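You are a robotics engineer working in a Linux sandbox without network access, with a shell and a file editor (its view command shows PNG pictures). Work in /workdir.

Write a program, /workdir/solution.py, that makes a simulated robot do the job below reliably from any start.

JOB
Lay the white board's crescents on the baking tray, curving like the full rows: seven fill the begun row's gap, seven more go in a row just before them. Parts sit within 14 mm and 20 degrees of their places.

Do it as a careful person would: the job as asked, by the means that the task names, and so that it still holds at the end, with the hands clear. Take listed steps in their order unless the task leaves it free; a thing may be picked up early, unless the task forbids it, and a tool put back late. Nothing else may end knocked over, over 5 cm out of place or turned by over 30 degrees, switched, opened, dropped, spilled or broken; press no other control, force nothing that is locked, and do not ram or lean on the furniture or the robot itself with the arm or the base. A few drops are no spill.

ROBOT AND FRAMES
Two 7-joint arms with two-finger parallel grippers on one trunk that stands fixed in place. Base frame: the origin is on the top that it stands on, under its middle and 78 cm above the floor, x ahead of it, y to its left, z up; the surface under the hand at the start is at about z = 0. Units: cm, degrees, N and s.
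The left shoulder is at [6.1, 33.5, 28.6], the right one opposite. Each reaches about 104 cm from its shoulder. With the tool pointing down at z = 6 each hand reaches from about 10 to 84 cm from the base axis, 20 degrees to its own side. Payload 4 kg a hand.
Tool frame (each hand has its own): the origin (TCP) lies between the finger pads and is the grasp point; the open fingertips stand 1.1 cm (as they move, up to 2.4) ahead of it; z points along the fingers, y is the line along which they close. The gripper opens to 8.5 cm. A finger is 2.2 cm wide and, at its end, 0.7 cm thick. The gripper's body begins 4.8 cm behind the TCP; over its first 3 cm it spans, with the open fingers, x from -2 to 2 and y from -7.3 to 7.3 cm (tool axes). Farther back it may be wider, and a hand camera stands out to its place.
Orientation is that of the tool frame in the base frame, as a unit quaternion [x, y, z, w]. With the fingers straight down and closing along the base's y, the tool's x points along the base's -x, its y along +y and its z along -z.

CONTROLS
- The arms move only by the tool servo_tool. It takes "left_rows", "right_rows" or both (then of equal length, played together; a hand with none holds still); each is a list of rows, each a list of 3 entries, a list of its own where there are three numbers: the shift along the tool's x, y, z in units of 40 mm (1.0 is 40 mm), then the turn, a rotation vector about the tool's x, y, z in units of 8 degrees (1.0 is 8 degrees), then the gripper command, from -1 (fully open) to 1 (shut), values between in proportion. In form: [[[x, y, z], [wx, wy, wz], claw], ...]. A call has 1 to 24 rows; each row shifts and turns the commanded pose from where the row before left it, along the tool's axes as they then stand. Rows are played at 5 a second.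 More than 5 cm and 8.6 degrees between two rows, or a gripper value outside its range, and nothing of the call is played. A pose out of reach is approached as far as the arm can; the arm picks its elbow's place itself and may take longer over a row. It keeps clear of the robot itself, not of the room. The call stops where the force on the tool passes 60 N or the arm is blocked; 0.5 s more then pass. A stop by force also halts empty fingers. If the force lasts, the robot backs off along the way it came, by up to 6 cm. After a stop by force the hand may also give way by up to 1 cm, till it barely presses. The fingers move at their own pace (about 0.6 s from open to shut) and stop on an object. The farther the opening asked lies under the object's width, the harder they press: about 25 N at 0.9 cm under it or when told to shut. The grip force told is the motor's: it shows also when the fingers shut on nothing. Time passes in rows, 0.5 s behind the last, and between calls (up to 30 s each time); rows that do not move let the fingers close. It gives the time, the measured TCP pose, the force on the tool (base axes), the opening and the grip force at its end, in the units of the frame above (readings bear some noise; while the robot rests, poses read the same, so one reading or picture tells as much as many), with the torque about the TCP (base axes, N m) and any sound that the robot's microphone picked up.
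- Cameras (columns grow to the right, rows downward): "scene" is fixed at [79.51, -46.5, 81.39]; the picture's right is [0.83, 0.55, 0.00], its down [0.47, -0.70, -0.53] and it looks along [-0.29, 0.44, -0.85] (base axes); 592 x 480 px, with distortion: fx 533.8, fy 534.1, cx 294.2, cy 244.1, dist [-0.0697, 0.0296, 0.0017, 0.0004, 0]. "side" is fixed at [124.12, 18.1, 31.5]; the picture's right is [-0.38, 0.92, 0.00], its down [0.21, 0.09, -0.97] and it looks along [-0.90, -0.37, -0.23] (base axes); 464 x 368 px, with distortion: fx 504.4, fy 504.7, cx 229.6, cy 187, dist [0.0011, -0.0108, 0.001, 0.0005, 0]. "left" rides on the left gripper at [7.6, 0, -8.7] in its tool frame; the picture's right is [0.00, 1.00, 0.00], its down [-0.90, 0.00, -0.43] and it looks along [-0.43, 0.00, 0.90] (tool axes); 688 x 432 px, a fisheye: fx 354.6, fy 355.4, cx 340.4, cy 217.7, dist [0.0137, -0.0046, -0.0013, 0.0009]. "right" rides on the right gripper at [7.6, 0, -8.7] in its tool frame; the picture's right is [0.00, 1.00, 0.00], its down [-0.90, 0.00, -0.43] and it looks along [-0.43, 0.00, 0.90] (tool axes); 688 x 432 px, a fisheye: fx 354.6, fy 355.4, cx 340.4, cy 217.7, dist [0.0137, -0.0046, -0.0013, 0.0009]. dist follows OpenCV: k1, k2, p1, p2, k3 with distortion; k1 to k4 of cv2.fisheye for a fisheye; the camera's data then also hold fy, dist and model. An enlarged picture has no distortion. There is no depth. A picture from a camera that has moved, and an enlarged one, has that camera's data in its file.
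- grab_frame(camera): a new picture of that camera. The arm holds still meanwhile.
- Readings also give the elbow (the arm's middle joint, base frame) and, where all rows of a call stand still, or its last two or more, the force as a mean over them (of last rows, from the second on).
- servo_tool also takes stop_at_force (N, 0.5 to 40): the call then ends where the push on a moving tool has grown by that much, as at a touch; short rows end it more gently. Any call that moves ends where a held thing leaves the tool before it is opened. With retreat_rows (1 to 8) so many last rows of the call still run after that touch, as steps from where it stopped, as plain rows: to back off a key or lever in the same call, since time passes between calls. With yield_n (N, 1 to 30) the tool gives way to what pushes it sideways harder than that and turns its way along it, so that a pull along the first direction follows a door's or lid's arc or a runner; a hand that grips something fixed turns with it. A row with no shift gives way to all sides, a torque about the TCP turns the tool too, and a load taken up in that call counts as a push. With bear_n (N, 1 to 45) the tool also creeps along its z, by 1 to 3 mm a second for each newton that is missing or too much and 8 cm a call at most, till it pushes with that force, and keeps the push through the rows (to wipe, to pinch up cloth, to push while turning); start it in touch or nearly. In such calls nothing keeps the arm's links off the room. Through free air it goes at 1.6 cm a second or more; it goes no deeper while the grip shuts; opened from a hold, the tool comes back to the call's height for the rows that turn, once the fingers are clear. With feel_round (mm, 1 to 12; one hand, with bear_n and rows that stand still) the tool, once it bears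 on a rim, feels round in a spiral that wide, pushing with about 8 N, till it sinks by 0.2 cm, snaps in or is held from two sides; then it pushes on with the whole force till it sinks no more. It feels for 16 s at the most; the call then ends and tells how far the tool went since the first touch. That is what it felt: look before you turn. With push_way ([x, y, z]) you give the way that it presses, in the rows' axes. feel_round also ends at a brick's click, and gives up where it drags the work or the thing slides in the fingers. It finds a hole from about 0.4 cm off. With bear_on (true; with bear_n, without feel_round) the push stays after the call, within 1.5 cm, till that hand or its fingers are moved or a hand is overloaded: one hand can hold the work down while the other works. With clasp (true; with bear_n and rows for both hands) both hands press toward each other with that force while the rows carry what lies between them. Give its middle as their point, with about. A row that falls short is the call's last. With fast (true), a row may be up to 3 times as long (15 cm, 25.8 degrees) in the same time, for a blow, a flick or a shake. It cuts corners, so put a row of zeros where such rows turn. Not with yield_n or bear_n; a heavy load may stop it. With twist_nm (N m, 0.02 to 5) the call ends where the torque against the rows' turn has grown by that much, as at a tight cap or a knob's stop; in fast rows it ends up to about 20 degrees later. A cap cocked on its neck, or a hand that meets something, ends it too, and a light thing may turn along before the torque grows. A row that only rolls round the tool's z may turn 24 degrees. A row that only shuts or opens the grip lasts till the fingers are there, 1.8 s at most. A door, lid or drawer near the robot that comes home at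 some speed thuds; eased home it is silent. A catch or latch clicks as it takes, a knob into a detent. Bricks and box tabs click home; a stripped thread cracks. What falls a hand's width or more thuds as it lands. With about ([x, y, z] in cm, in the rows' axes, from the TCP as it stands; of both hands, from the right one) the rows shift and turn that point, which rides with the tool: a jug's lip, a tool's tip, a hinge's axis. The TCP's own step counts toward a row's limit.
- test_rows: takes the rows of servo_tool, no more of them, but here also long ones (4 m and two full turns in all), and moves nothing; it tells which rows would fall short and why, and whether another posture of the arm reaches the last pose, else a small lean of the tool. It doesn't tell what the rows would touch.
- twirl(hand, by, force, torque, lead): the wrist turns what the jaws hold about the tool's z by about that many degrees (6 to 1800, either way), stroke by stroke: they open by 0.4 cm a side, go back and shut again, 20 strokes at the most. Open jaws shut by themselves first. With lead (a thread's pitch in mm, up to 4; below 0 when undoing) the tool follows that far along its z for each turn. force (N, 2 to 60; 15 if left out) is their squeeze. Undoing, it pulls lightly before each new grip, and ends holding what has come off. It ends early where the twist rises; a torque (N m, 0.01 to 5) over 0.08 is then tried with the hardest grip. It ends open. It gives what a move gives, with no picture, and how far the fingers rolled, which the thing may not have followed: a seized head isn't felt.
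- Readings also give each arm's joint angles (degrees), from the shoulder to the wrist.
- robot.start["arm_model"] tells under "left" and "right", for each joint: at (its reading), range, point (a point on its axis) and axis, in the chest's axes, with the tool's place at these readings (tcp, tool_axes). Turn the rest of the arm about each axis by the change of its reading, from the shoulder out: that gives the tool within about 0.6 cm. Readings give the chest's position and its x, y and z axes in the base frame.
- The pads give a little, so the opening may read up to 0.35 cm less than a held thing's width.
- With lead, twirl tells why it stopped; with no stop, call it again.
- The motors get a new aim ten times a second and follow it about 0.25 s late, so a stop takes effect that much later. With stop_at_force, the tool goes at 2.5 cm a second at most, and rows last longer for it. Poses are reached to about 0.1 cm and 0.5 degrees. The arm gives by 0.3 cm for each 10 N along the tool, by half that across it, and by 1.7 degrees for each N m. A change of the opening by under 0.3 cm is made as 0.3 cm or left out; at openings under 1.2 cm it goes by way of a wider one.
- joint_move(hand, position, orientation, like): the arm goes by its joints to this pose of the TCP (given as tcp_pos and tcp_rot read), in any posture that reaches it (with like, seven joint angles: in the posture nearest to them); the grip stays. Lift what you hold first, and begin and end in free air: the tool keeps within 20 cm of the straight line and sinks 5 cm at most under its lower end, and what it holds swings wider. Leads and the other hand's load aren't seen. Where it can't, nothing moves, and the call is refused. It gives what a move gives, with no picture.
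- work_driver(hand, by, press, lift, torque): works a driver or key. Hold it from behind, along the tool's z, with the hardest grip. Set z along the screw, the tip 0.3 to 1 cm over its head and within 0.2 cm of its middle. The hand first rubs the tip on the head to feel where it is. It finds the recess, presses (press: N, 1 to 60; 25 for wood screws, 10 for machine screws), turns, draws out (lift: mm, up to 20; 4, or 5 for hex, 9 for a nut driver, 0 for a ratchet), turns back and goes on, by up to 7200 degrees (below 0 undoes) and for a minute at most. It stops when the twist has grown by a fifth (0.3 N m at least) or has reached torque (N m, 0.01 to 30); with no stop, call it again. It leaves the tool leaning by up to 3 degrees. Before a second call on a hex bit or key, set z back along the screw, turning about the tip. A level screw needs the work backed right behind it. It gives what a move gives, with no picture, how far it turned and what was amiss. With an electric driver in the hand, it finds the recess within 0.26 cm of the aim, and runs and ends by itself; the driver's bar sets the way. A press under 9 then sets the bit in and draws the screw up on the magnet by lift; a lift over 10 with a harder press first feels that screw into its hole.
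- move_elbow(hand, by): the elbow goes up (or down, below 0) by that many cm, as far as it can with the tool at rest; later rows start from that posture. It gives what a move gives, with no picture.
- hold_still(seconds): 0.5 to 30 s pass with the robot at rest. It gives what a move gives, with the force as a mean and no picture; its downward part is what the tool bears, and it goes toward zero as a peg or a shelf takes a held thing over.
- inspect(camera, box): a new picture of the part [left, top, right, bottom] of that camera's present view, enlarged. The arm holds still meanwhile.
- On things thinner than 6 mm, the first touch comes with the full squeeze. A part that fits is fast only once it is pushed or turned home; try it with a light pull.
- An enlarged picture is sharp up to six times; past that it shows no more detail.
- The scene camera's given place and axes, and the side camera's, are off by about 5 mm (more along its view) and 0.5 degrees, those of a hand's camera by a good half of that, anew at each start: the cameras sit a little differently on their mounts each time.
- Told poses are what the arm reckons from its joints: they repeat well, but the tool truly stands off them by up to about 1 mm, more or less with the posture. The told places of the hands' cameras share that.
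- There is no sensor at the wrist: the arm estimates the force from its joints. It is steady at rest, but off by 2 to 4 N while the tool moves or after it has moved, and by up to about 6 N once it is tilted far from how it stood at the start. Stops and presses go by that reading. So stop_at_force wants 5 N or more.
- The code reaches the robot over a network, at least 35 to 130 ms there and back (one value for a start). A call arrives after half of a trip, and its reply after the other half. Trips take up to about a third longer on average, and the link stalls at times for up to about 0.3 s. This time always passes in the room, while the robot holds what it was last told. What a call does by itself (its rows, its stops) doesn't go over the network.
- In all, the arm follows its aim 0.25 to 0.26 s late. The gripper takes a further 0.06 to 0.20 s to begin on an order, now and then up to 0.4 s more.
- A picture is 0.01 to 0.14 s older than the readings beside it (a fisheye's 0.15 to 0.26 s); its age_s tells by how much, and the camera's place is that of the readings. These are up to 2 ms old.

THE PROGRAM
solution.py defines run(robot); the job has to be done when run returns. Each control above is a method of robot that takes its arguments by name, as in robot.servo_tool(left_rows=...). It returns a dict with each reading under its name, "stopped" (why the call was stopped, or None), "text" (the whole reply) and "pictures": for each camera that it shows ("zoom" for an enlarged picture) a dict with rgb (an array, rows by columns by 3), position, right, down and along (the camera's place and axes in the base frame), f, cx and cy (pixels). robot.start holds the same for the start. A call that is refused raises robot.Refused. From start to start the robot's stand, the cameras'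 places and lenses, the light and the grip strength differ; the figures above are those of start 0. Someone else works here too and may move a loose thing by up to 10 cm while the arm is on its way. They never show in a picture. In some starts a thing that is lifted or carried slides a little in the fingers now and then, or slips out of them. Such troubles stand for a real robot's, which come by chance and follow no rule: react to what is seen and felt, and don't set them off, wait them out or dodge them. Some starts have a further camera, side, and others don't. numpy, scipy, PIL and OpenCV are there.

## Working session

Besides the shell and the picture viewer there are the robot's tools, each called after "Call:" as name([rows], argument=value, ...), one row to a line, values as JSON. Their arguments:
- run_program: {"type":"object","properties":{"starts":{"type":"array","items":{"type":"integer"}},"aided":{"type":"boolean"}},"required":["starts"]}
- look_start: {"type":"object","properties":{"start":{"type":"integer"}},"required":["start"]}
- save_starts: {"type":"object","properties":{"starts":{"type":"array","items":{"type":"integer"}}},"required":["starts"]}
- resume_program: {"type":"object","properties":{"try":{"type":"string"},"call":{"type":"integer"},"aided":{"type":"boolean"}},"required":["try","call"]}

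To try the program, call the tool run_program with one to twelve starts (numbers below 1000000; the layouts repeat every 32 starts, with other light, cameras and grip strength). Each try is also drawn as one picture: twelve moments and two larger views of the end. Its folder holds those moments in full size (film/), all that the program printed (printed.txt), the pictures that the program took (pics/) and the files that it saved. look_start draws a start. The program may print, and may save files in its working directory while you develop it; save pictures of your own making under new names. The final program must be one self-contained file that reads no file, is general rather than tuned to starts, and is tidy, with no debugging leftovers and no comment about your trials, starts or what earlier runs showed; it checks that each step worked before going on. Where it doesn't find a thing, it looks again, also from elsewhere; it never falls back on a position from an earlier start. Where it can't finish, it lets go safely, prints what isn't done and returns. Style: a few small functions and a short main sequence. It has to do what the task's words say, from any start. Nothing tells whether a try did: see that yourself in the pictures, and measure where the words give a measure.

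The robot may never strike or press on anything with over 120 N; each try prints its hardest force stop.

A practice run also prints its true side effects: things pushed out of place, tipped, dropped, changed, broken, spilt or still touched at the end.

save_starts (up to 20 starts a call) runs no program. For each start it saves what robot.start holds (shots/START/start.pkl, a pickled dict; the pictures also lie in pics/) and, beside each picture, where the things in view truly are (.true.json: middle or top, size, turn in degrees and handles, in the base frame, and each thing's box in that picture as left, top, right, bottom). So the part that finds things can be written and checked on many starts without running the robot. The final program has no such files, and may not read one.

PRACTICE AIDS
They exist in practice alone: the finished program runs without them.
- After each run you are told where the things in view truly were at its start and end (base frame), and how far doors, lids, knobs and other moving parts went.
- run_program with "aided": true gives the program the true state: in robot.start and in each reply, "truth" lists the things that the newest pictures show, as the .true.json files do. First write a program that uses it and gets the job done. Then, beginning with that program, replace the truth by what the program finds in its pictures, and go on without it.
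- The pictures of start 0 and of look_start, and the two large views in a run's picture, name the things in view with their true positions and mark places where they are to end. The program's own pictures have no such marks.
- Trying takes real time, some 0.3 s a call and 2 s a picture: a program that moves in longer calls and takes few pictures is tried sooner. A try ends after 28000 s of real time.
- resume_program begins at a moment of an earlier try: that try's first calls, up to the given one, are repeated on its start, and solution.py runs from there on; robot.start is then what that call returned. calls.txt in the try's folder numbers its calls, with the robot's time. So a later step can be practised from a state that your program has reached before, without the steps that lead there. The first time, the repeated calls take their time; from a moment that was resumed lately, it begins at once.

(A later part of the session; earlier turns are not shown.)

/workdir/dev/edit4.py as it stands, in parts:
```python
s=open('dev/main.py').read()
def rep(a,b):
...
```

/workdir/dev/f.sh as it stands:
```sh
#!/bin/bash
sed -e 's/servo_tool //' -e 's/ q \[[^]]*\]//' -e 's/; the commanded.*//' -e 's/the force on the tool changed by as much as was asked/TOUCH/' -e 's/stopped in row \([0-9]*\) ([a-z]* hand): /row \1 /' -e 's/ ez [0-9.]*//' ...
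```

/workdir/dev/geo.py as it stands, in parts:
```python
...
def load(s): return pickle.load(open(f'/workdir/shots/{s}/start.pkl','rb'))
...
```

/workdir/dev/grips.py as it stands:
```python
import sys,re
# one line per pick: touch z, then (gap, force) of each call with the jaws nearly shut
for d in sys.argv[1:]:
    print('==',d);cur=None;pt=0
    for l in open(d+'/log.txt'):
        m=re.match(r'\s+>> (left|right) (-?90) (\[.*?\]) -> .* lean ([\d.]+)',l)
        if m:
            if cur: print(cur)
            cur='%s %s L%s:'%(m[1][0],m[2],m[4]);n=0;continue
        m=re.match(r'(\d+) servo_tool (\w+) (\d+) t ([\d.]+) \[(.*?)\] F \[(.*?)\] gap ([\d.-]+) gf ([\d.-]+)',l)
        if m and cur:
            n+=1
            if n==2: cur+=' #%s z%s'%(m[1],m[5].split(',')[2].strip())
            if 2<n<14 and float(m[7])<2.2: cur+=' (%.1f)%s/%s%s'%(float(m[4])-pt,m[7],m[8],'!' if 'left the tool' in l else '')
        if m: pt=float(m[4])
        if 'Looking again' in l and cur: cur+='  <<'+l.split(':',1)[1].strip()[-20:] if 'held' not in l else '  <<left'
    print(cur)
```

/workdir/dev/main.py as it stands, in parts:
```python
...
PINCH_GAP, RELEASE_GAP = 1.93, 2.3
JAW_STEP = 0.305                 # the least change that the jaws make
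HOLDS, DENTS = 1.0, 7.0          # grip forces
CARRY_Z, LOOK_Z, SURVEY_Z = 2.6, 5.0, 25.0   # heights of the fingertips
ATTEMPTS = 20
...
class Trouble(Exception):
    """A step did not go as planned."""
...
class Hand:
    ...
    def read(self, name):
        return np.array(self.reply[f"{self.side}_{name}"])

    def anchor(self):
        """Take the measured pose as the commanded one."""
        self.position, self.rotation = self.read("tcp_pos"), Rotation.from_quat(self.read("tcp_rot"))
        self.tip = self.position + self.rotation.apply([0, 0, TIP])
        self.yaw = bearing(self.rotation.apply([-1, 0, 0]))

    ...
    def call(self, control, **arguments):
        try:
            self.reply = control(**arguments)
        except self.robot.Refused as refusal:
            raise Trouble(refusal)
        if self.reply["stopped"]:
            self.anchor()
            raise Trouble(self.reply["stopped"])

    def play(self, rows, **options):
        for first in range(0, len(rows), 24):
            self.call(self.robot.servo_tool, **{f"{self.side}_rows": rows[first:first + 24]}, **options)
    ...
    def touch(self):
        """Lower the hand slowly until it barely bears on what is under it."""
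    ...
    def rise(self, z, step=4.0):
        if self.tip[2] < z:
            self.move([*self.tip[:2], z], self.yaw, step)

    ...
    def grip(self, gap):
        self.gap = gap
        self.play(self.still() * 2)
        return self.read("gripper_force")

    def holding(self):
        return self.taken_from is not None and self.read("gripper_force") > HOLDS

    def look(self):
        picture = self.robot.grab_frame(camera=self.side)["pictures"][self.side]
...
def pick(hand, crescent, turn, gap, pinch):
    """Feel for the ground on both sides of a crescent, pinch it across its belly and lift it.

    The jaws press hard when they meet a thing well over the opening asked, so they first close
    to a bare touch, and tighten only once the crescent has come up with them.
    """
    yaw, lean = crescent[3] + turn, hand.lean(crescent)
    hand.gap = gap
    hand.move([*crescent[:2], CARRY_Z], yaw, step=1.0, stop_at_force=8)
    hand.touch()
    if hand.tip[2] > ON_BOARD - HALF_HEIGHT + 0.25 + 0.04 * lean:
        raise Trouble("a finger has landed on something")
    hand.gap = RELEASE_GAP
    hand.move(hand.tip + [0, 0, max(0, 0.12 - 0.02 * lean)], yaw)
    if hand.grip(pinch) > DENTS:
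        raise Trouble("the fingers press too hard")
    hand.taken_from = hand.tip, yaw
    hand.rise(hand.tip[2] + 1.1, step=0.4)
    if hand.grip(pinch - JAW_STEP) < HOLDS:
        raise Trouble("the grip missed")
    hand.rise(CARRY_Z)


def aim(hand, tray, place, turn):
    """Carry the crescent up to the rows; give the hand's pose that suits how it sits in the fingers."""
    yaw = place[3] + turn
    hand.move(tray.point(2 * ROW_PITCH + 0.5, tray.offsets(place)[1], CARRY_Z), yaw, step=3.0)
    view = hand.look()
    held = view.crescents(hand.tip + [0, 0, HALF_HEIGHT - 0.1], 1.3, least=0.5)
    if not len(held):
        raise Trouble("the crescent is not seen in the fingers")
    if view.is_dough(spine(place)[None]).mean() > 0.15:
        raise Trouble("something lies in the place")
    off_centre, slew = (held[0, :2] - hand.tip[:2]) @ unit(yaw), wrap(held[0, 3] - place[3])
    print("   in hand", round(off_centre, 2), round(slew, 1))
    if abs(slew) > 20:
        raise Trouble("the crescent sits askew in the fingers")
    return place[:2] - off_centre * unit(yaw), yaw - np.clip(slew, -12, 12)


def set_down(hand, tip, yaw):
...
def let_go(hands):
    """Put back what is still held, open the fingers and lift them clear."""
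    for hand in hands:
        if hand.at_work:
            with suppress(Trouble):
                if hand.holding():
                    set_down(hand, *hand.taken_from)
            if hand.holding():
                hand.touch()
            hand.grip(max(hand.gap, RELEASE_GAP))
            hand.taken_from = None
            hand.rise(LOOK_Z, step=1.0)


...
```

```bash
cd /workdir && python3 dev/grips.py runs/015_start21 runs/015_start2 runs/015_start4 runs/015_start15 | cut -c1-190 | head -70; grep -h -m2 'left the tool' runs/015_start21/log.txt | cut -c150-
```

```text
== runs/015_start21
r 90 L0.0: #23 z3.14 (1.0)1.96/0.9 (1.4)1.96/0.4 (1.7)1.76/0.2!  <<left
r 90 L0.0: #37 z3.13 (1.1)1.96/0.6 (1.4)1.96/0.5 (1.8)1.68/0.0!  <<left
r 90 L0.0: #51 z3.13 (1.0)1.96/0.1 (1.4)1.96/0.7 (1.5)1.85/2.0!  <<left (1.0)1.6/0.1 (0.9)1.6/0.0 (1.8)1.6/0.1
r 90 L0.0: #68 z3.16 (1.0)1.93/1.0 (1.3)1.93/1.0 (1.6)1.65/0.0!  <<left
r 90 L0.0: #82 z3.12 (1.2)1.96/0.5 (1.4)1.96/0.2 (1.6)1.85/0.0!  <<left
r 90 L5.2: #96 z3.33 (1.0)1.96/0.8 (1.4)1.96/0.1 (1.7)1.85/0.0!  <<left
l 90 L0.0: #120 z3.12 (0.9)1.99/0.4 (1.4)1.99/0.1 (1.6)1.6/0.1!  <<left
l 90 L0.0: #134 z3.12 (1.0)1.93/1.2 (1.4)1.93/1.1 (1.5)1.65/0.4!  <<left
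l 90 L0.0: #148 z3.14 (1.0)1.96/0.4 (1.4)1.96/0.2 (1.8)1.85/0.1!  <<left
l 90 L0.0: #162 z3.13 (1.2)1.96/0.7 (1.4)1.96/0.5 (1.8)1.65/0.0!  <<left
l 90 L0.0: #176 z3.1 (1.0)1.96/0.6 (1.3)1.99/0.6 (1.7)1.6/0.0!  <<left
l 90 L7.9: #190 z3.3 (1.0)1.93/0.6 (1.4)1.93/1.0 (1.6)1.71/0.1  <<the grip missed.
l 90 L0.0: #204 z3.12 (1.0)1.96/0.9 (1.4)1.96/0.7 (1.5)1.6/0.0!  <<left
l 90 L0.0: #218 z3.12 (1.0)1.96/0.1 (1.4)1.96/0.2 (1.5)1.6/0.1!  <<left
l 90 L0.0: #232 z3.14 (1.1)1.93/0.1 (1.4)1.93/0.1 (1.0)1.51/0.0  <<the grip missed.
r 90 L0.0: #248 z3.12 (1.1)1.85/0.1 (1.4)1.85/0.0 (1.0)1.57/0.1  <<the grip missed.
r 90 L0.0: #262 z3.14 (1.2)1.85/0.1 (1.3)1.85/0.0 (1.0)1.57/0.2  <<the grip missed.
l 90 L0.0: #278 z3.12 (0.9)1.93/0.1 (1.4)1.93/0.0 (1.0)1.6/0.0  <<the grip missed.
l 90 L0.0: #292 z3.12 (1.1)1.93/0.0 (1.4)1.93/0.0 (1.0)1.6/0.0  <<the grip missed.
l 90 L0.0: #306 z3.11 (1.1)1.93/0.0 (1.4)1.93/0.1 (1.0)1.6/0.1  <<the grip missed.
== runs/015_start2
r 90 L0.0: #23 z3.15 (1.2)1.98/0.1 (1.3)1.98/0.2 (1.1)1.79/3.9 (1.0)1.79/4.0 (2.3)1.79/3.7 (1.5)1.79/3.7 (1.7)1.79/3.6
r 90 L0.0: #40 z3.15 (1.1)1.98/0.5 (1.4)1.98/0.3 (1.1)1.79/4.6 (1.0)1.79/4.3 (2.5)1.79/4.8 (1.5)1.75/3.9 (1.7)1.75/4.4
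r -90 L0.0: #57 z3.15 (0.9)1.94/1.1 (1.3)1.98/0.1 (1.2)1.79/4.1 (0.9)1.79/4.0 (1.9)1.79/3.7 (1.5)1.79/4.1 (1.7)1.79/4.4
r 90 L0.0: #75 z3.13 (0.9)1.98/1.2 (1.4)1.98/0.3 (1.1)1.79/3.6 (1.0)1.79/3.7 (1.9)1.79/4.5 (1.5)1.79/4.2 (1.7)1.79/4.0
l 90 L0.0: #103 z3.11 (1.0)1.94/1.0 (1.3)1.94/1.1 (1.1)1.75/4.3 (1.0)1.75/4.4 (2.1)1.75/4.5 (1.5)1.75/4.3 (1.7)1.75/3.7
r 90 L0.0: #123 z3.15 (1.1)1.98/0.6 (1.4)1.98/0.1 (1.1)1.79/4.3 (0.9)1.79/4.0 (1.8)1.79/3.9 (1.4)1.79/4.2 (1.8)1.79/4.4
r 90 L0.0: #140 z3.14 (1.2)1.98/0.3 (1.3)1.98/0.3 (1.1)1.79/3.6 (1.0)1.79/3.8 (2.5)1.75/3.4 (1.5)1.75/3.7 (1.7)1.75/3.5
r 90 L0.0: #157 z3.15 (0.9)1.98/0.8 (1.4)1.98/0.3 (1.1)1.79/3.5 (0.9)1.79/3.8 (1.8)1.79/3.7 (1.2)1.79/3.7 (1.8)1.79/3.6
r 90 L0.0: #174 z3.16 (0.9)1.98/0.8 (1.4)1.98/0.7 (1.1)1.79/4.7 (1.0)1.79/3.8 (2.5)1.75/3.1 (1.3)1.75/3.2 (1.7)1.75/4.2
r 90 L0.0: #191 z3.12 (1.1)1.98/1.1 (1.4)1.98/0.5 (1.1)1.79/3.7 (0.9)1.79/3.7 (1.8)1.79/4.0 (1.2)1.79/3.8 (1.8)1.79/3.9
r 90 L0.0: #208 z3.13 (1.0)1.98/0.2 (1.3)1.98/0.6 (1.1)1.79/4.0 (1.0)1.79/3.9 (2.2)1.79/3.6 (1.2)1.79/3.3 (1.7)1.79/3.2
r 90 L0.0: #225 z3.14 (0.9)1.98/0.1 (1.4)1.98/0.3 (1.1)1.79/4.4 (0.9)1.79/4.0 (2.2)1.79/4.0 (1.3)1.79/3.5 (1.7)1.79/3.4
r 90 L0.0: #242 z3.14 (1.0)1.98/0.5 (1.3)1.98/0.3 (1.1)1.79/3.9 (1.0)1.79/4.2 (2.3)1.79/4.6 (1.3)1.79/3.5 (1.7)1.79/4.1  <<longer where it was.
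l 90 L0.0: #269 z3.11 (1.0)1.98/0.9 (1.3)1.98/0.8 (1.2)1.79/4.6 (0.9)1.79/3.5 (2.3)1.79/3.9 (1.3)1.75/3.8 (1.7)1.75/3.8
== runs/015_start4
r 90 L0.0: #22 z3.14 (1.2)2.0/0.5 (1.4)2.0/0.2 (1.7)1.6/0.1  <<the grip missed.
r 90 L0.0: #36 z3.15 (1.0)1.93/1.0 (1.4)1.93/0.5 (1.8)1.68/0.0!  <<left
r 90 L0.0: #50 z3.15 (1.0)2.0/0.5 (1.4)1.95/0.6 (1.7)1.27/25.7 (0.7)1.68/0.2!  <<left
r 90 L0.0: #65 z3.15 (1.0)2.0/0.7 (1.4)2.0/0.1 (1.7)2.0/0.1  <<the grip missed.
r 90 L0.0: #79 z3.14 (1.0)1.95/0.8 (1.4)1.95/0.4 (1.7)1.75/4.3 (1.0)1.75/4.1 (2.0)1.75/4.5 (1.6)1.75/3.8 (1.8)1.75/4.0
r 90 L0.0: #96 z3.17 (1.0)1.95/0.8 (1.4)1.95/1.1 (1.9)1.6/0.1!  <<left
r 90 L0.0: #110 z3.15 (1.0)1.93/0.3 (1.4)1.93/1.0 (1.2)1.75/5.3 (1.0)1.75/4.8 (1.9)1.75/4.6 (1.6)1.75/5.2 (1.8)1.75/4.9
r 90 L0.0: #127 z3.14 (1.0)1.93/0.7 (1.4)1.93/0.6 (2.0)1.6/0.0!  <<left
r 90 L0.0: #141 z3.15 (1.4)1.93/1.2 (1.4)1.93/0.8 (1.9)1.6/0.0!  <<left
r 90 L2.4: #155 z3.22 (1.0)1.95/1.0 (1.4)1.95/0.3 (1.1)1.6/27.8 (1.0)1.88/0.1!  <<left
r 90 L0.0: #170 z3.15 (1.0)2.0/0.4 (1.5)2.0/0.1 (1.2)1.48/20.7 (0.9)1.65/0.1!  <<left
r 90 L1.5: #185 z3.19 (1.1)1.95/0.8 (1.4)1.95/0.1  <<the grip missed.
r 90 L4.3: #199 z3.3 (1.0)1.95/0.2 (1.4)1.95/0.7 (2.0)1.6/0.1!  <<left
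r 90 L8.7: #213 z3.45 (1.0)1.95/0.9 (1.4)1.93/0.6 (1.7)1.75/4.1 (1.0)1.75/4.0 (2.6)1.75/4.4 (1.6)1.75/4.5 (1.6)1.75/4.3
r 90 L0.0: #230 z3.17 (1.2)1.88/0.8 (1.4)1.88/0.6 (1.2)1.68/4.8 (1.0)1.68/4.4 (2.5)1.68/4.4 (1.6)1.68/4.2 (1.8)1.68/5.2
r 90 L0.0: #247 z3.17 (1.2)1.88/0.9 (1.4)1.88/1.2 (1.2)1.68/5.0 (1.0)1.68/4.7 (2.0)1.68/4.9 (2.3)1.95/0.1 (0.6)1.52/0.1!  <<left  <<rs round a crescent.  <<rs round a crescent.
r 90 L0.0: #280 z3.13 (1.2)1.85/0.1 (1.4)1.85/0.1 (1.0)1.55/0.1  <<the grip missed.
r 90 L0.0: #294 z3.14 (1.2)1.85/0.2 (1.4)1.85/0.1 (1.1)1.55/0.0  <<the grip missed.
r 90 L0.0: #308 z3.17 (1.2)1.85/0.1 (1.4)1.85/0.1 (1.0)1.55/0.1  <<the grip missed.
r 90 L0.0: #322 z3.16 (1.0)1.85/0.0 (1.4)1.85/0.1 (1.0)1.55/0.0  <<the grip missed.
r 90 L1.7: #336 z3.2 (1.1)1.88/0.0 (1.4)1.88/0.1 (1.0)1.55/0.1  <<the grip missed.
r 90 L0.0: #350 z3.16 (1.2)1.88/0.0 (1.4)1.88/0.1 (1.0)1.55/0.0  <<the grip missed.
== runs/015_start15
r 90 L0.0: #23 z3.17 (1.0)1.92/1.4 (1.4)1.92/0.7 (1.6)1.61/0.5!  <<left
r 90 L0.0: #37 z3.19 (1.0)1.92/0.7 (1.4)1.92/0.7 (1.6)1.68/0.2!  <<left
r 90 L0.0: #51 z3.17 (1.0)1.97/0.1 (1.4)1.97/0.5 (1.7)1.85/0.1!  <<left
r -90 L0.0: #65 z3.18 (1.2)1.97/0.7 (1.4)1.97/0.4 (1.8)1.68/0.0!  <<left
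l 90 L0.0: #89 z3.11 (1.0)1.92/1.6 (1.4)1.92/1.0 (1.4)1.68/7.9 (1.0)1.68/8.2 (2.2)1.68/7.8 (1.6)1.68/8.1 (2.0)1.68/7.8
r 90 L0.0: #109 z3.19 (1.0)1.97/0.9 (1.4)1.97/0.1 (1.7)1.61/0.1!  <<left
r 90 L0.0: #123 z3.17 (1.0)1.97/0.9 (1.4)1.97/0.9 (1.6)1.63/0.0!  <<left
r 90 L0.0: #137 z3.17 (1.0)1.97/0.7 (1.4)1.97/0.6 (1.7)1.61/0.0!  <<left
r 90 L0.0: #151 z3.18 (1.0)1.97/0.6 (1.4)1.97/0.9 (1.6)1.63/0.1!  <<left
l 90 L0.0: #167 z3.12 (1.1)1.92/0.4 (1.4)1.92/0.5 (1.6)1.61/0.1!  <<left
t hand): the held thing left the tool; the commanded pose is now the measured one 
```

View /workdir/start0/pics/000_scene.png

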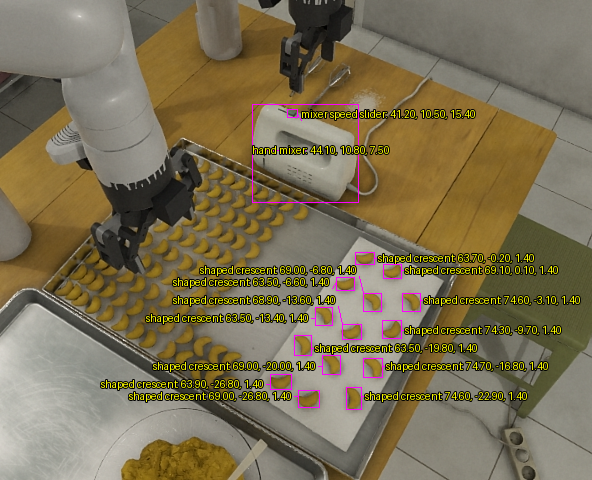

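```bash
cd /workdir && cp dev/main.py dev/main_v2.py && python3 - <<'E'
import re
s=open('dev/main.py').read()
s=s.replace('''JAW_STEP = 0.305                 # the least change that the jaws make
HOLDS, DENTS = 1.0, 7.0          # grip forces
''','''DENTS = 7.0                      # grip force that marks the dough
''')
s=s.replace('''        if self.reply["stopped"]:
            self.anchor()
            raise Trouble(self.reply["stopped"])
''','''        if self.reply["stopped"]:
            self.anchor()
            if "left the tool" in self.reply["stopped"]:
                self.taken_from = None
            raise Trouble(self.reply["stopped"])
''')
s=s.replace('''    def holding(self):
        return self.taken_from is not None and self.read("gripper_force") > HOLDS

''','')
s=s.replace('''    The jaws press hard when they meet a thing well over the opening asked, so they first close
    to a bare touch, and tighten only once the crescent has come up with them.
''','''    The jaws press hard on a thing that is a millimetre over the opening asked, so they close
    to a bare touch only.
''')
s=s.replace('''    hand.rise(hand.tip[2] + 1.1, step=0.4)
    if hand.grip(pinch - JAW_STEP) < HOLDS:
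        raise Trouble("the grip missed")
    hand.rise(CARRY_Z)
''','''    hand.rise(CARRY_Z, step=0.5)
''')
s=s.replace('''    if not len(held):
        raise Trouble("the crescent is not seen in the fingers")
''','''    if not len(held):
        hand.taken_from = None
        raise Trouble("the crescent is not in the fingers")
''')
s=s.replace('''            with suppress(Trouble):
                if hand.holding():
                    set_down(hand, *hand.taken_from)
            if hand.holding():
                hand.touch()
''','''            with suppress(Trouble):
                if hand.taken_from:
                    set_down(hand, *hand.taken_from)
''')
open('dev/main.py','w').write(s)
E
cat dev/main.py dev/log.py > solution.py; python3 -c "import solution"
```

```text
(no output)
```

Call:
run_program(starts=[21,4,15], aided=true)

```text
start 21: the program ran to its end; ended at 381 s after 266 calls; force stops 0; side effects: none; picture: runs/016_start21/film.png
truly, at the start (base frame, cm): shaped crescent middle [70.3, -7.1, 1.4], turned 79.0 degrees; shaped crescent middle [65.4, -2.0, 1.4], turned 179.0 degrees; shaped crescent middle [61.2, 2.8, 1.4], turned -169.0 degrees; shaped crescent middle [56.7, 7.9, 1.4], turned 83.0 degrees; shaped crescent middle [52.7, 12.9, 1.4], turned 83.0 degrees; shaped crescent middle [74.1, -3.7, 1.4], turned 86.0 degrees; shaped crescent middle [69.6, 1.4, 1.4], turned -176.0 degrees; shaped crescent middle [65.4, 6.2, 1.4], turned 93.0 degrees; shaped crescent middle [61.0, 11.4, 1.4], turned -169.0 degrees; shaped crescent middle [56.6, 16.6, 1.4], turned 93.0 degrees; shaped crescent middle [75.7, 2.9, 1.4], turned 163.0 degrees; shaped crescent middle [71.9, 7.6, 1.4], turned -173.0 degrees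; shaped crescent middle [66.9, 12.7, 1.4], turned 110.0 degrees; shaped crescent middle [62.8, 17.8, 1.4], turned -175.0 degrees; dough crescent middle [53.6, -25.1, 0.9]; dough crescent middle [56.2, -22.7, 0.9]
truly, at the end (base frame, cm): shaped crescent middle [55.7, -12.2, 0.9], turned 128.0 degrees; shaped crescent middle [50.4, -6.4, 0.9], turned 128.0 degrees; shaped crescent middle [47.9, -3.6, 0.9], turned 128.0 degrees; shaped crescent middle [45.3, -0.7, 0.9], turned 128.0 degrees; shaped crescent middle [42.7, 2.1, 0.9], turned 128.0 degrees; shaped crescent middle [58.2, -15.2, 0.9], turned 128.0 degrees; shaped crescent middle [53.1, -9.3, 0.9], turned 128.0 degrees; shaped crescent middle [55.6, -7.2, 0.9], turned 128.0 degrees; shaped crescent middle [50.3, -1.5, 0.9], turned 128.0 degrees; shaped crescent middle [45.1, 4.2, 0.9], turned 128.0 degrees; shaped crescent middle [60.7, -12.9, 0.9], turned 128.0 degrees; shaped crescent middle [58.1, -10.1, 0.9], turned 128.0 degrees; shaped crescent middle [52.9, -4.4, 0.9], turned 128.0 degrees; shaped crescent middle [47.7, 1.4, 0.9], turned 128.0 degrees; mixer speed slider middle [28.7, 6.2, 15.4], slid to 0.0 (shut 0.0, open 2.4); shaping board middle [65.6, 6.3, 0.6], turned 131.0 degrees
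truly, parts that move: mixer speed slider slides from 0 (shut) to 24 (open) mm: 0 at the start, 0 to 0 on the way, 0 at the end
[11] mount [ 0.12  0.05 -0.11] [ 0.13 -0.2   0.19]
[120] mount [ 0.1   0.07 -0.19] [-0.09 -0.48  0.38]
[189] Looking again: the crescent is not in the fingers.
[227] Looking again: a crescent is no longer where it was.
[266] Both rows are laid.

start 4: the program ran to its end; ended at 361 s after 246 calls; force stops 0; side effects: none; picture: runs/016_start4/film.png
truly, at the start (base frame, cm): shaped crescent middle [65.3, -28.4, 1.4], turned 36.0 degrees; shaped crescent middle [65.2, -21.4, 1.4], turned 136.0 degrees; shaped crescent middle [65.5, -15.0, 1.4], turned 148.0 degrees; shaped crescent middle [65.7, -8.2, 1.4], turned 40.0 degrees; shaped crescent middle [66.1, -1.8, 1.4], turned 40.0 degrees; shaped crescent middle [70.4, -28.6, 1.4], turned 44.0 degrees; shaped crescent middle [70.7, -21.7, 1.4], turned 141.0 degrees; shaped crescent middle [70.8, -15.4, 1.4], turned 50.0 degrees; shaped crescent middle [71.2, -8.6, 1.4], turned 148.0 degrees; shaped crescent middle [71.5, -1.7, 1.4], turned 50.0 degrees; shaped crescent middle [76.1, -24.9, 1.4], turned 120.0 degrees; shaped crescent middle [76.6, -18.8, 1.4], turned 144.0 degrees; shaped crescent middle [76.4, -11.7, 1.4], turned 67.0 degrees; shaped crescent middle [76.9, -5.1, 1.4], turned 142.0 degrees; mixer speed slider middle [44.0, 9.6, 15.4], slid to 0.0 (shut 0.0, open 2.4); hand mixer middle [46.9, 9.9, 7.5], turned 92.0 degrees
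truly, at the end (base frame, cm): shaped crescent middle [51.2, -22.3, 0.9], turned 85.0 degrees; shaped crescent middle [51.3, -14.4, 0.9], turned 86.0 degrees; shaped crescent middle [51.3, -10.6, 0.9], turned 85.0 degrees; shaped crescent middle [54.5, -18.4, 0.9], turned 86.0 degrees; shaped crescent middle [51.5, -2.8, 0.9], turned 86.0 degrees; shaped crescent middle [51.1, -26.1, 0.9], turned 86.0 degrees; shaped crescent middle [51.2, -18.4, 0.9], turned 86.0 degrees; shaped crescent middle [51.5, -6.8, 0.9], turned 85.0 degrees; shaped crescent middle [54.6, -10.7, 0.9], turned 86.0 degrees; shaped crescent middle [54.8, -2.9, 0.9], turned 86.0 degrees; shaped crescent middle [54.4, -26.2, 0.9], turned 86.0 degrees; shaped crescent middle [54.5, -22.2, 0.9], turned 86.0 degrees; shaped crescent middle [54.5, -14.4, 0.9], turned 86.0 degrees; shaped crescent middle [54.6, -6.5, 0.9], turned 85.0 degrees; mixer speed slider middle [44.0, 9.6, 15.4], slid to 0.0 (shut 0.0, open 2.4); shaping board middle [71.4, -15.2, 0.6], turned 89.0 degrees
truly, parts that move: mixer speed slider slides from 0 (shut) to 24 (open) mm: 0 at the start, 0 to 0 on the way, 0 at the end
[10] mount [0.26 0.   0.34] [-0.31  0.15 -0.06]
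[65] Looking again: a crescent is no longer where it was.
[87] Looking again: there is no room for the fingers round a crescent.
[246] Both rows are laid.

start 15: the program ran to its end; ended at 511 s after 328 calls; force stops 0; side effects: none; picture: runs/016_start15/film.png
truly, at the start (base frame, cm): shaped crescent middle [62.4, -22.4, 1.4], turned 33.0 degrees; shaped crescent middle [62.7, -15.3, 1.4], turned 133.0 degrees; shaped crescent middle [63.3, -9.0, 1.4], turned 145.0 degrees; shaped crescent middle [63.9, -2.2, 1.4], turned 37.0 degrees; shaped crescent middle [64.7, 4.2, 1.4], turned 37.0 degrees; shaped crescent middle [67.5, -22.8, 1.4], turned 40.0 degrees; shaped crescent middle [68.1, -16.0, 1.4], turned 138.0 degrees; shaped crescent middle [68.6, -9.7, 1.4], turned 47.0 degrees; shaped crescent middle [69.4, -2.9, 1.4], turned 144.0 degrees; shaped crescent middle [70.1, 3.9, 1.4], turned 47.0 degrees; shaped crescent middle [73.4, -19.4, 1.4], turned 116.0 degrees; shaped crescent middle [74.1, -13.4, 1.4], turned 141.0 degrees; shaped crescent middle [74.4, -6.3, 1.4], turned 63.0 degrees; shaped crescent middle [75.2, 0.2, 1.4], turned 139.0 degrees; mixer speed slider middle [43.2, 16.9, 15.4], slid to 0.0 (shut 0.0, open 2.4); dough crescent middle [44.1, -26.6, 0.8]
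truly, at the end (base frame, cm): shaped crescent middle [48.7, -15.2, 0.9], turned 83.0 degrees; shaped crescent middle [49.3, -7.6, 0.9], turned 81.0 degrees; shaped crescent middle [49.6, -3.7, 0.9], turned 82.0 degrees; shaped crescent middle [49.9, 0.1, 0.9], turned 80.0 degrees; shaped crescent middle [50.3, 4.0, 0.9], turned 82.0 degrees; shaped crescent middle [48.3, -19.2, 0.9], turned 82.0 degrees; shaped crescent middle [49.0, -11.4, 0.9], turned 82.0 degrees; shaped crescent middle [52.2, -11.8, 0.9], turned 81.0 degrees; shaped crescent middle [52.9, -4.1, 0.9], turned 82.0 degrees; shaped crescent middle [53.6, 3.8, 0.9], turned 81.0 degrees; shaped crescent middle [51.6, -19.4, 0.9], turned 83.0 degrees; shaped crescent middle [51.9, -15.6, 0.9], turned 83.0 degrees; shaped crescent middle [52.6, -7.7, 0.9], turned 84.0 degrees; shaped crescent middle [53.3, -0.1, 0.9], turned 83.0 degrees; mixer speed slider middle [43.2, 16.9, 15.4], slid to 0.0 (shut 0.0, open 2.4); shaping board middle [69.0, -9.5, 0.6], turned 84.0 degrees
truly, parts that move: mixer speed slider slides from 0 (shut) to 24 (open) mm: 0 at the start, 0 to 0 on the way, 0 at the end
[11] mount [0.   0.39 0.45] [ 0.04 -0.21  0.46]
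[90] mount [0.1  0.25 0.01] [-0.43 -0.01  0.09]
[228] Looking again: the crescent is not in the fingers.
[258] Looking again: the crescent is not in the fingers.
[273] Looking again: the crescent is not in the fingers.
[288] Looking again: the crescent is not in the fingers.
[303] Looking again: the crescent is not in the fingers.
[328] Both rows are laid.
```

```bash
cd /workdir && python3 dev/grips.py runs/016_start21 runs/016_start4 runs/016_start15 | cut -c1-200; grep -h 'in hand\|laid' runs/016_start15/log.txt | paste -sd' ' | tr -s ' ' | cut -c1-1500
```

```text
== runs/016_start21
r 90 L0.0: #23 z3.14 (1.2)1.96/0.5 (1.6)1.96/0.3 (2.4)1.96/0.1 (1.5)1.96/0.5 (1.8)1.96/0.1
r 90 L0.0: #38 z3.12 (1.6)1.96/0.0 (1.6)1.96/0.5 (2.7)1.96/0.2 (1.6)1.96/0.5 (1.7)1.96/0.0
r 90 L0.0: #53 z3.13 (1.0)1.96/0.1 (1.6)1.96/0.2 (1.9)1.96/0.0 (1.6)1.96/0.4 (1.7)1.96/0.7
r 90 L0.0: #68 z3.15 (1.0)1.99/0.8 (1.6)1.99/0.3 (1.9)1.99/0.4 (1.7)1.99/0.4 (1.8)1.99/0.0
r 90 L0.0: #83 z3.14 (1.0)1.93/1.0 (1.6)1.93/0.9 (2.0)1.93/0.8 (1.5)1.93/0.7 (1.8)1.93/0.9
r 90 L5.1: #98 z3.31 (1.0)1.96/0.4 (1.5)1.96/1.1 (2.0)1.96/0.7 (1.5)1.96/0.8 (1.6)1.96/1.2
l 90 L0.0: #124 z3.12 (0.9)1.93/0.6 (1.6)1.93/1.4 (2.3)1.93/1.0 (1.6)1.93/0.6 (1.8)1.93/0.7
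l 90 L0.0: #139 z3.12 (1.0)1.96/0.5 (1.5)1.96/0.5 (2.0)1.96/0.6 (1.3)1.96/1.0 (1.8)1.96/0.9
l 90 L0.0: #154 z3.13 (1.2)1.96/0.4 (1.5)1.96/0.6 (2.4)1.96/0.1 (1.3)1.96/0.3 (1.8)1.96/0.5
l 90 L0.0: #169 z3.1 (1.1)1.96/0.3 (1.6)1.96/0.3 (2.2)1.96/0.5 (1.3)1.96/0.6 (1.7)1.96/0.1
l 90 L8.0: #184 z3.31 (1.2)1.96/0.1 (1.6)1.96/0.1 (2.1)1.96/0.0  << not in the fingers.
l 90 L0.0: #199 z3.13 (1.0)1.96/0.4 (1.6)1.99/0.2 (2.1)1.96/0.1 (1.4)1.96/0.1 (1.9)1.96/0.2
l 90 L0.0: #214 z3.12 (1.0)1.99/0.1 (1.5)1.99/0.5 (2.4)1.99/0.4 (1.3)1.99/0.3 (1.8)1.99/0.1  <<longer where it was.
l 90 L0.0: #236 z3.14 (1.0)1.93/1.0 (1.6)1.93/0.9 (2.3)1.93/0.4 (1.4)1.93/1.0 (1.7)1.93/1.1
l 90 L8.0: #251 z3.28 (1.2)1.96/0.9 (1.6)1.96/0.4 (2.3)1.96/1.1 (1.3)1.96/1.1 (1.6)1.96/0.7
== runs/016_start4
r 90 L0.0: #22 z3.16 (1.2)1.95/0.5 (1.7)1.95/0.2 (2.4)1.95/0.1 (1.6)1.95/0.4 (1.8)1.95/0.5
r 90 L0.0: #37 z3.16 (1.0)2.0/0.1 (1.6)2.0/0.5 (2.6)2.0/0.4 (1.7)2.0/0.4 (1.8)2.0/0.2
r 90 L0.0: #52 z3.18 (1.0)2.0/0.7 (1.6)2.0/0.2 (2.0)2.0/0.2 (1.6)2.0/0.1 (1.9)2.0/0.0  <<longer where it was.
r 90 L0.0: #74 z3.14 (1.0)1.93/1.1 (1.6)1.93/0.9 (2.8)1.93/0.7 (1.6)1.93/0.9 (1.8)1.93/1.1  <<rs round a crescent.
r 90 L0.0: #96 z3.17 (1.0)1.95/0.9 (1.6)1.95/1.0 (1.8)1.95/1.0 (1.6)1.95/0.6 (1.8)1.95/0.8
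r 90 L0.0: #111 z3.15 (1.2)1.95/1.0 (1.6)1.95/0.1 (2.4)1.95/0.8 (1.6)1.95/0.3 (1.8)1.95/0.0
r 90 L0.0: #126 z3.21 (1.2)1.95/0.1 (1.6)1.95/0.1 (2.0)1.95/0.1 (1.7)1.95/0.5 (1.8)1.95/0.0
r 90 L0.0: #141 z3.15 (1.0)1.95/0.1 (1.6)1.95/0.5 (2.6)1.95/0.1 (1.3)1.95/0.3 (1.9)1.95/0.7
r 90 L2.6: #156 z3.23 (1.0)1.93/1.3 (1.7)1.93/1.4 (1.8)1.93/0.7 (1.4)1.93/0.6 (1.8)1.93/0.6
r 90 L0.0: #171 z3.14 (1.0)1.95/0.7 (1.6)1.95/0.6 (2.3)1.95/0.1 (1.4)1.95/0.3 (1.8)1.95/0.9
r 90 L4.6: #186 z3.33 (1.2)1.95/0.2 (1.6)1.95/0.7 (2.3)1.95/0.0 (1.3)1.95/0.7 (1.7)1.95/0.3
r 90 L1.9: #201 z3.21 (1.0)2.0/0.1 (1.6)2.0/0.8 (2.4)2.0/0.4 (1.4)2.0/0.5 (1.8)2.0/0.7
r 90 L9.0: #216 z3.46 (1.0)1.93/1.4 (1.5)1.93/1.3 (3.0)1.93/1.2 (1.5)1.93/0.4 (1.6)1.93/1.0
r 90 L0.0: #231 z3.15 (1.2)1.93/1.8 (1.6)1.93/1.4 (2.2)1.93/1.1 (1.5)1.93/1.8 (1.8)1.88/1.2
== runs/016_start15
r 90 L0.0: #23 z3.18 (1.0)1.99/0.1 (1.6)1.99/0.3 (2.4)1.99/0.1 (1.6)1.99/0.2 (1.8)1.99/0.2
r -90 L0.0: #38 z3.18 (1.0)1.92/1.0 (1.6)1.92/1.1 (2.0)1.92/1.2 (1.6)1.92/1.4 (1.8)1.92/1.5
r 90 L0.0: #53 z3.19 (1.0)1.92/0.8 (1.6)1.92/0.7 (2.6)1.92/0.7 (1.7)1.92/0.6 (1.8)1.92/0.6
r 90 L0.0: #68 z3.18 (1.1)1.97/0.3 (1.6)1.97/0.2 (2.1)1.97/1.0 (1.6)1.97/0.2 (1.8)1.97/0.6
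l 90 L0.0: #94 z3.13 (1.0)1.99/0.2 (1.6)1.99/0.6 (2.0)1.99/0.5 (1.6)1.99/0.1 (1.9)1.99/0.1
r 90 L0.0: #112 z3.18 (1.0)1.97/1.0 (1.6)1.97/0.3 (1.8)1.97/0.3 (1.6)1.97/0.7 (1.8)1.97/0.8
r 90 L0.0: #127 z3.19 (1.2)1.97/0.4 (1.6)1.97/0.4 (2.4)1.97/0.7 (1.6)1.97/0.3 (1.8)1.97/0.3
r 90 L0.0: #142 z3.18 (1.2)1.97/0.4 (1.6)1.97/0.1 (2.6)1.97/0.1 (1.5)1.97/0.7 (1.8)1.97/0.3
r 90 L0.0: #157 z3.18 (1.2)1.97/0.5 (1.6)1.97/0.6 (1.8)1.97/0.2 (1.5)1.97/0.5 (2.0)1.97/0.4
l 90 L0.0: #175 z3.13 (1.0)1.92/1.4 (1.6)1.92/1.2 (1.8)1.92/0.9 (1.4)1.92/1.2 (1.8)1.92/0.4
r 90 L4.2: #193 z3.33 (1.0)1.99/0.4 (1.6)1.99/0.2 (2.3)1.99/0.2 (1.6)1.99/0.3 (1.6)1.99/0.0
r 90 L0.0: #208 z3.19 (1.0)1.99/0.1 (1.6)1.99/0.2 (2.2)1.99/0.2 (1.4)1.99/0.1 (1.9)1.99/0.2
r 90 L10.2: #223 z3.53 (1.2)1.87/0.2 (1.4)1.87/0.0 (2.6)1.87/0.1  << not in the fingers.
r 90 L0.0: #238 z3.21 (1.0)1.92/1.5 (1.6)1.92/1.8 (2.5)1.92/1.2 (1.4)1.92/1.1 (1.8)1.92/1.1
r 90 L10.2: #253 z3.55 (1.2)1.92/0.3 (1.4)1.92/0.0 (2.4)1.92/0.0  << not in the fingers.
r 90 L10.0: #268 z3.52 (1.2)1.8/0.0 (1.4)1.8/0.0 (2.5)1.8/0.1  << not in the fingers.
r 90 L9.8: #283 z3.53 (1.2)1.73/0.1 (1.4)1.73/0.1 (2.4)1.73/0.0  << not in the fingers.
r 90 L9.1: #298 z3.5 (1.2)1.73/0.0 (1.6)1.73/0.0 (2.2)1.73/0.1  << not in the fingers.
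r 90 L8.6: #313 z3.47 (1.2)1.75/4.9 (1.5)1.75/4.6 (2.2)1.75/4.7 (1.3)1.75/5.2 (1.7)1.75/5.0
 >> in hand -0.0 -1.6 >> laid [0.02, -0.04, 0.0, 0.49] >> in hand 0.1 -1.0 >> laid [0.02, -0.03, 0.0, -0.94] >> in hand -0.09 -2.4 >> laid [-0.03, -0.02, 0.0, 1.19] >> in hand -0.14 -3.2 >> laid [0.12, 0.15, 0.0, 2.09] >> in hand -0.03 -0.4 >> laid [0.02, 0.04, 0.0, 2.2] >> in hand -0.05 -2.8 >> laid [0.08, 0.01, 0.0, 1.2] >> in hand 0.02 -1.8 >> laid [0.05, -0.02, 0.0, 1.41] >> in hand 0.02 -2.6 >> laid [0.02, -0.1, 0.0, 0.73] >> in hand -0.24 -4.0 >> laid [0.04, -0.02, 0.0, 0.57] >> in hand -0.11 -1.7 >> laid [0.12, 0.06, 0.0, 1.14] >> in hand -0.01 -0.8 >> laid [0.05, 0.15, 0.0, 3.25] >> in hand -0.03 -2.2 >> laid [0.03, 0.04, 0.0, 1.65] >> in hand 0.03 -2.0 >> laid [0.07, 0.05, 0.0, 1.75] >> in hand -0.27 -4.4 >> laid [0.1, 0.11, 0.0, 2.06] >> Both rows are laid.
```

View /workdir/runs/016_start15/film.png

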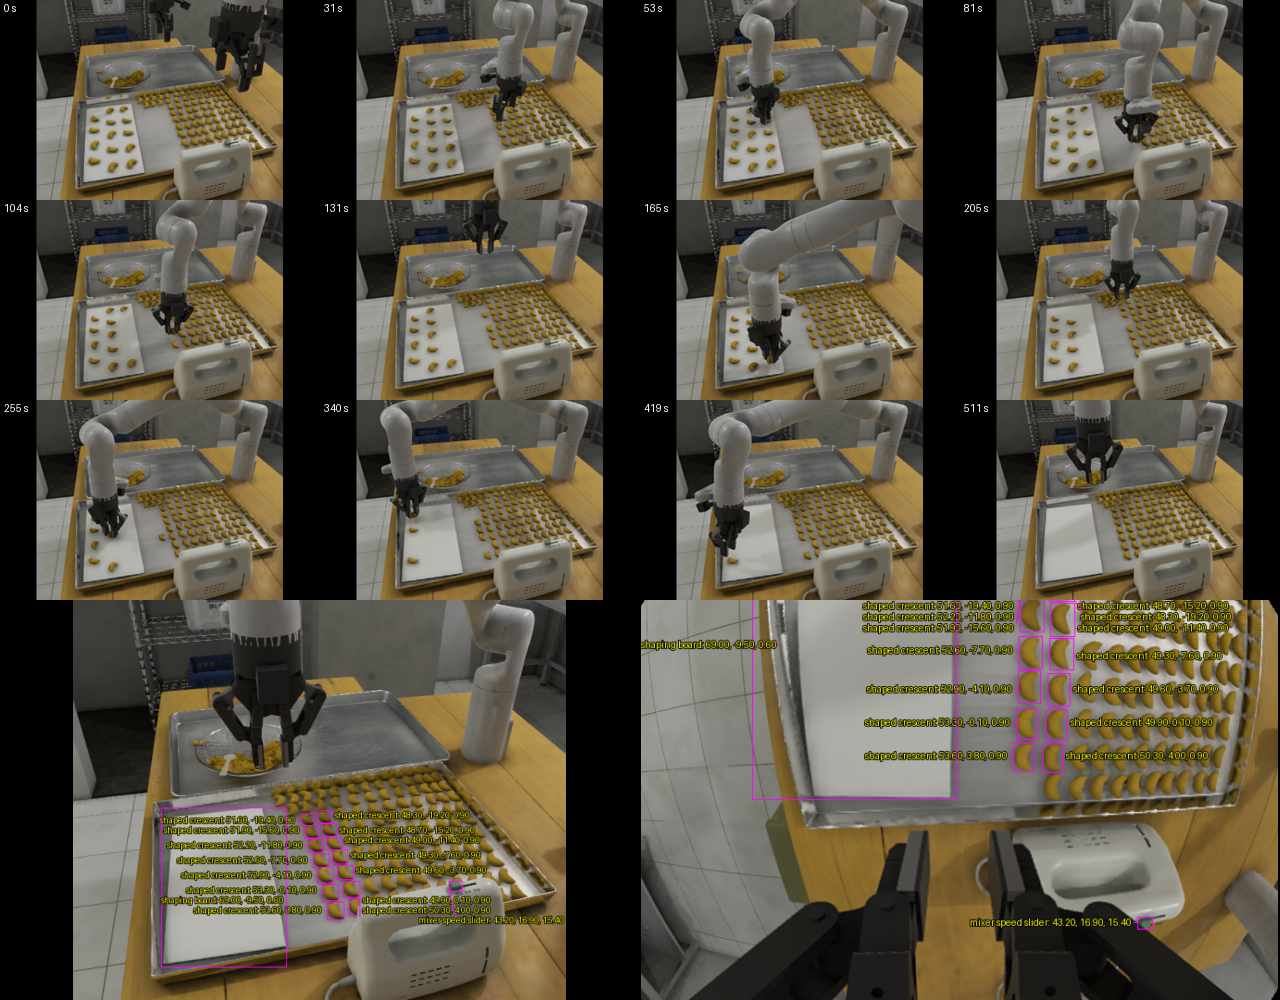

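```bash
cd /workdir && sed -n '/^221 /,/^318 /p' runs/016_start15/log.txt | dev/f.sh | grep -v '^[0-9]* grab_frame.*truth: \[\]' | cut -c1-150 | grep 'truth\|>>\|TOUCH'; python3 - <<'E'
import pickle,numpy as np
s=pickle.load(open('shots/15/start.pkl','rb'))
m=s['arm_model']['right']
for k,v in m.items(): print(k,v)
E
```

```text
   >> right 90 [75.64, 0.1, 1.4, 52.44] -> [53.33, -0.17, 0.9, -4.86] lean 10.2 3.0
223 right 16 t 356.4 [75.29, -0.1, 3.53] F [0.7, -2.0, 0.9] gap 3.0 gf 0.5 row 10 TOUCH
228 grab_frame right new truth: [(75.6, 0.1, 1.4, 138.0, 0)]
   >> Looking again: the crescent is not in the fingers.
   >> 2 loose, 2 empty
   >> right 90 [74.48, -13.53, 1.4, 53.81] -> [52.02, -15.64, 0.9, -4.86] lean 0.0 3.0
238 right 16 t 380.0 [74.43, -13.54, 3.21] F [0.8, -1.5, 0.3] gap 2.95 gf 0.0 row 14 TOUCH
243 grab_frame right new truth: [(55.5, -15.9, 3.1, 81.0, 0)]
   >>    in hand 0.03 -2.0
249 grab_frame right new truth: [(51.9, -15.6, 0.9, 83.0, 0)]
   >>    laid [0.07, 0.05, 0.0, 1.75]
   >> right 90 [75.64, 0.13, 1.4, 51.58] -> [53.33, -0.17, 0.9, -4.86] lean 10.2 3.0
253 right 16 t 401.0 [75.24, -0.08, 3.55] F [1.1, -0.7, -0.2] gap 3.0 gf 0.0 row 11 TOUCH
258 grab_frame right new truth: [(75.6, 0.0, 1.4, 137.0, 0)]
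   >> Looking again: the crescent is not in the fingers.
   >> 1 loose, 1 empty
   >> right 90 [75.59, 0.04, 1.4, 50.72] -> [53.33, -0.17, 0.9, -4.86] lean 10.0 3.0
268 right 16 t 424.1 [75.24, -0.1, 3.52] F [1.9, 0.2, 0.6] gap 3.0 gf 0.0 row 11 TOUCH
273 grab_frame right new truth: [(75.4, 0.0, 1.4, 134.0, 0)]
   >> Looking again: the crescent is not in the fingers.
   >> 1 loose, 1 empty
   >> right 90 [75.45, -0.02, 1.4, 48.34] -> [53.33, -0.17, 0.9, -4.86] lean 9.8 3.0
283 right 16 t 447.2 [75.1, -0.14, 3.53] F [-0.3, -1.2, 0.6] gap 3.0 gf 0.0 row 11 TOUCH
288 grab_frame right new truth: [(75.1, -0.4, 1.4, 130.0, 0)]
   >> Looking again: the crescent is not in the fingers.
   >> 1 loose, 1 empty
   >> right 90 [75.15, -0.24, 1.4, 43.19] -> [53.33, -0.17, 0.9, -4.86] lean 9.1 3.0
298 right 16 t 469.2 [74.79, -0.37, 3.5] F [-0.2, -0.1, 1.1] gap 3.0 gf 0.6 row 11 TOUCH
303 grab_frame right new truth: [(74.8, -0.5, 1.4, 123.0, 0)]
   >> Looking again: the crescent is not in the fingers.
   >> 1 loose, 1 empty
   >> right 90 [74.85, -0.36, 1.4, 37.54] -> [53.33, -0.17, 0.9, -4.86] lean 8.6 3.0
313 right 16 t 492.6 [74.54, -0.45, 3.47] F [0.6, -1.7, -0.9] gap 3.05 gf 0.9 row 12 TOUCH
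318 grab_frame right new truth: [(56.8, -0.6, 2.9, 78.0, 6)]
at [-48.71, 37.71, -82.99, 100.58, 38.54, 77.35, 137.65]
range [[-175.0, 175.0], [-126.0, 126.0], [-175.0, 175.0], [2.0, 145.0], [-175.0, 175.0], [-117.0, 117.0], [-175.0, 175.0]]
point [[6.0, -33.0, -12.83], [5.6, -33.35, 0.0], [13.61, -43.44, 16.65], [21.83, -52.69, 33.68], [36.6, -38.57, 29.51], [44.23, -31.6, 27.19], [44.23, -31.59, 10.44]]
axis [[0.0, 0.0, 1.0], [0.7514, 0.6599, 0.0], [-0.4036, 0.4596, -0.7911], [-0.4264, 0.6705, 0.6071], [-0.7216, -0.6569, 0.2187], [-0.6734, 0.7393, -0.0011], [-0.001, 0.0006, 1.0]]
slides [False, False, False, False, False, False, False]
tcp [44.25, -31.6, -3.76]
tool_axes [[-1.0, 0.0004, -0.001], [0.0004, 1.0, -0.0006], [0.001, -0.0006, -1.0]]
```

```bash
cd /workdir && sed -n '/^221 /,/^229 /p' runs/016_start15/log.txt | cut -c1-220; ls runs/016_start15/pics | sed -n '40,70p' | paste -sd' '; ls dev
```

```text
221 grab_frame right new truth: []
   >> right 90 [75.64, 0.1, 1.4, 52.44] -> [53.33, -0.17, 0.9, -4.86] lean 10.2 3.0
222 servo_tool right 4 t 353.9 [75.27, -0.11, 4.84] F [1.5, -2.8, -1.2] gap 3.0 gf 0.1 q [24, 73, -8, 27, 8, 70, -65] ez 40.7  
223 servo_tool right 16 t 356.4 [75.29, -0.1, 3.53] F [0.7, -2.0, 0.9] gap 3.0 gf 0.5 q [24, 74, -8, 28, 8, 68, -65] ez 40.1 stopped in row 10 (right hand): the force on the tool changed by as much as was asked; the comm
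224 servo_tool right 2 t 357.6 [75.29, -0.1, 3.52] F [1.0, -1.9, 0.2] gap 2.28 gf 0.0 q [24, 74, -8, 28, 8, 68, -65] ez 40.1  
225 servo_tool right 2 t 358.8 [75.29, -0.09, 3.56] F [1.2, -1.5, 0.4] gap 1.87 gf 0.2 q [24, 74, -8, 28, 8, 68, -65] ez 40.21  
226 servo_tool right 4 t 360.2 [75.27, -0.09, 4.93] F [0.4, -1.3, -2.7] gap 1.87 gf 0.0 q [24, 73, -8, 27, 8, 70, -65] ez 40.77  
227 servo_tool right 10 t 362.8 [56.9, -0.51, 5.0] F [1.0, 0.2, -0.3] gap 1.87 gf 0.1 q [34, 54, 2, 69, -2, 57, -126] ez 53.21  
228 grab_frame right new truth: [(75.6, 0.1, 1.4, 138.0, 0)]
   >> Looking again: the crescent is not in the fingers.
229 servo_tool right 2 t 364.2 [56.91, -0.51, 4.98] F [0.9, 0.2, -0.2] gap 2.28 gf 0.0 q [34, 54, 2, 69, -2, 57, -126] ez 53.12  
074_right.png 081_right.json 081_right.png 084_right.json 084_right.png 092_right.json 092_right.png 099_right.json 099_right.png 106_left.json 106_left.png 108_left.json 108_left.png 110_left.json 110_left.png 113_left.json 113_left.png 116_left.json 116_left.png 124_left.json 124_left.png 131_left.json 131_left.png 137_right.json 137_right.png 145_right.json 145_right.png 152_right.json 152_right.png 154_right.json 154_right.png
edit1.py
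edit2.py
edit3.py
edit4.py
exp_grip.py
exp_grip2.py
exp_grip3.py
exp_grip4.py
f.sh
fitshape.py
geo.py
grips.py
lib0.py
log.py
main.py
main_v1.py
main_v2.py
sheet.py
sheet_right0.png
sheet_right1.png
sheet_scene0.png
sheet_scene1.png
t.png
t_cal.py
t_fp.py
t_rough.py
tv.py
vision.py
```

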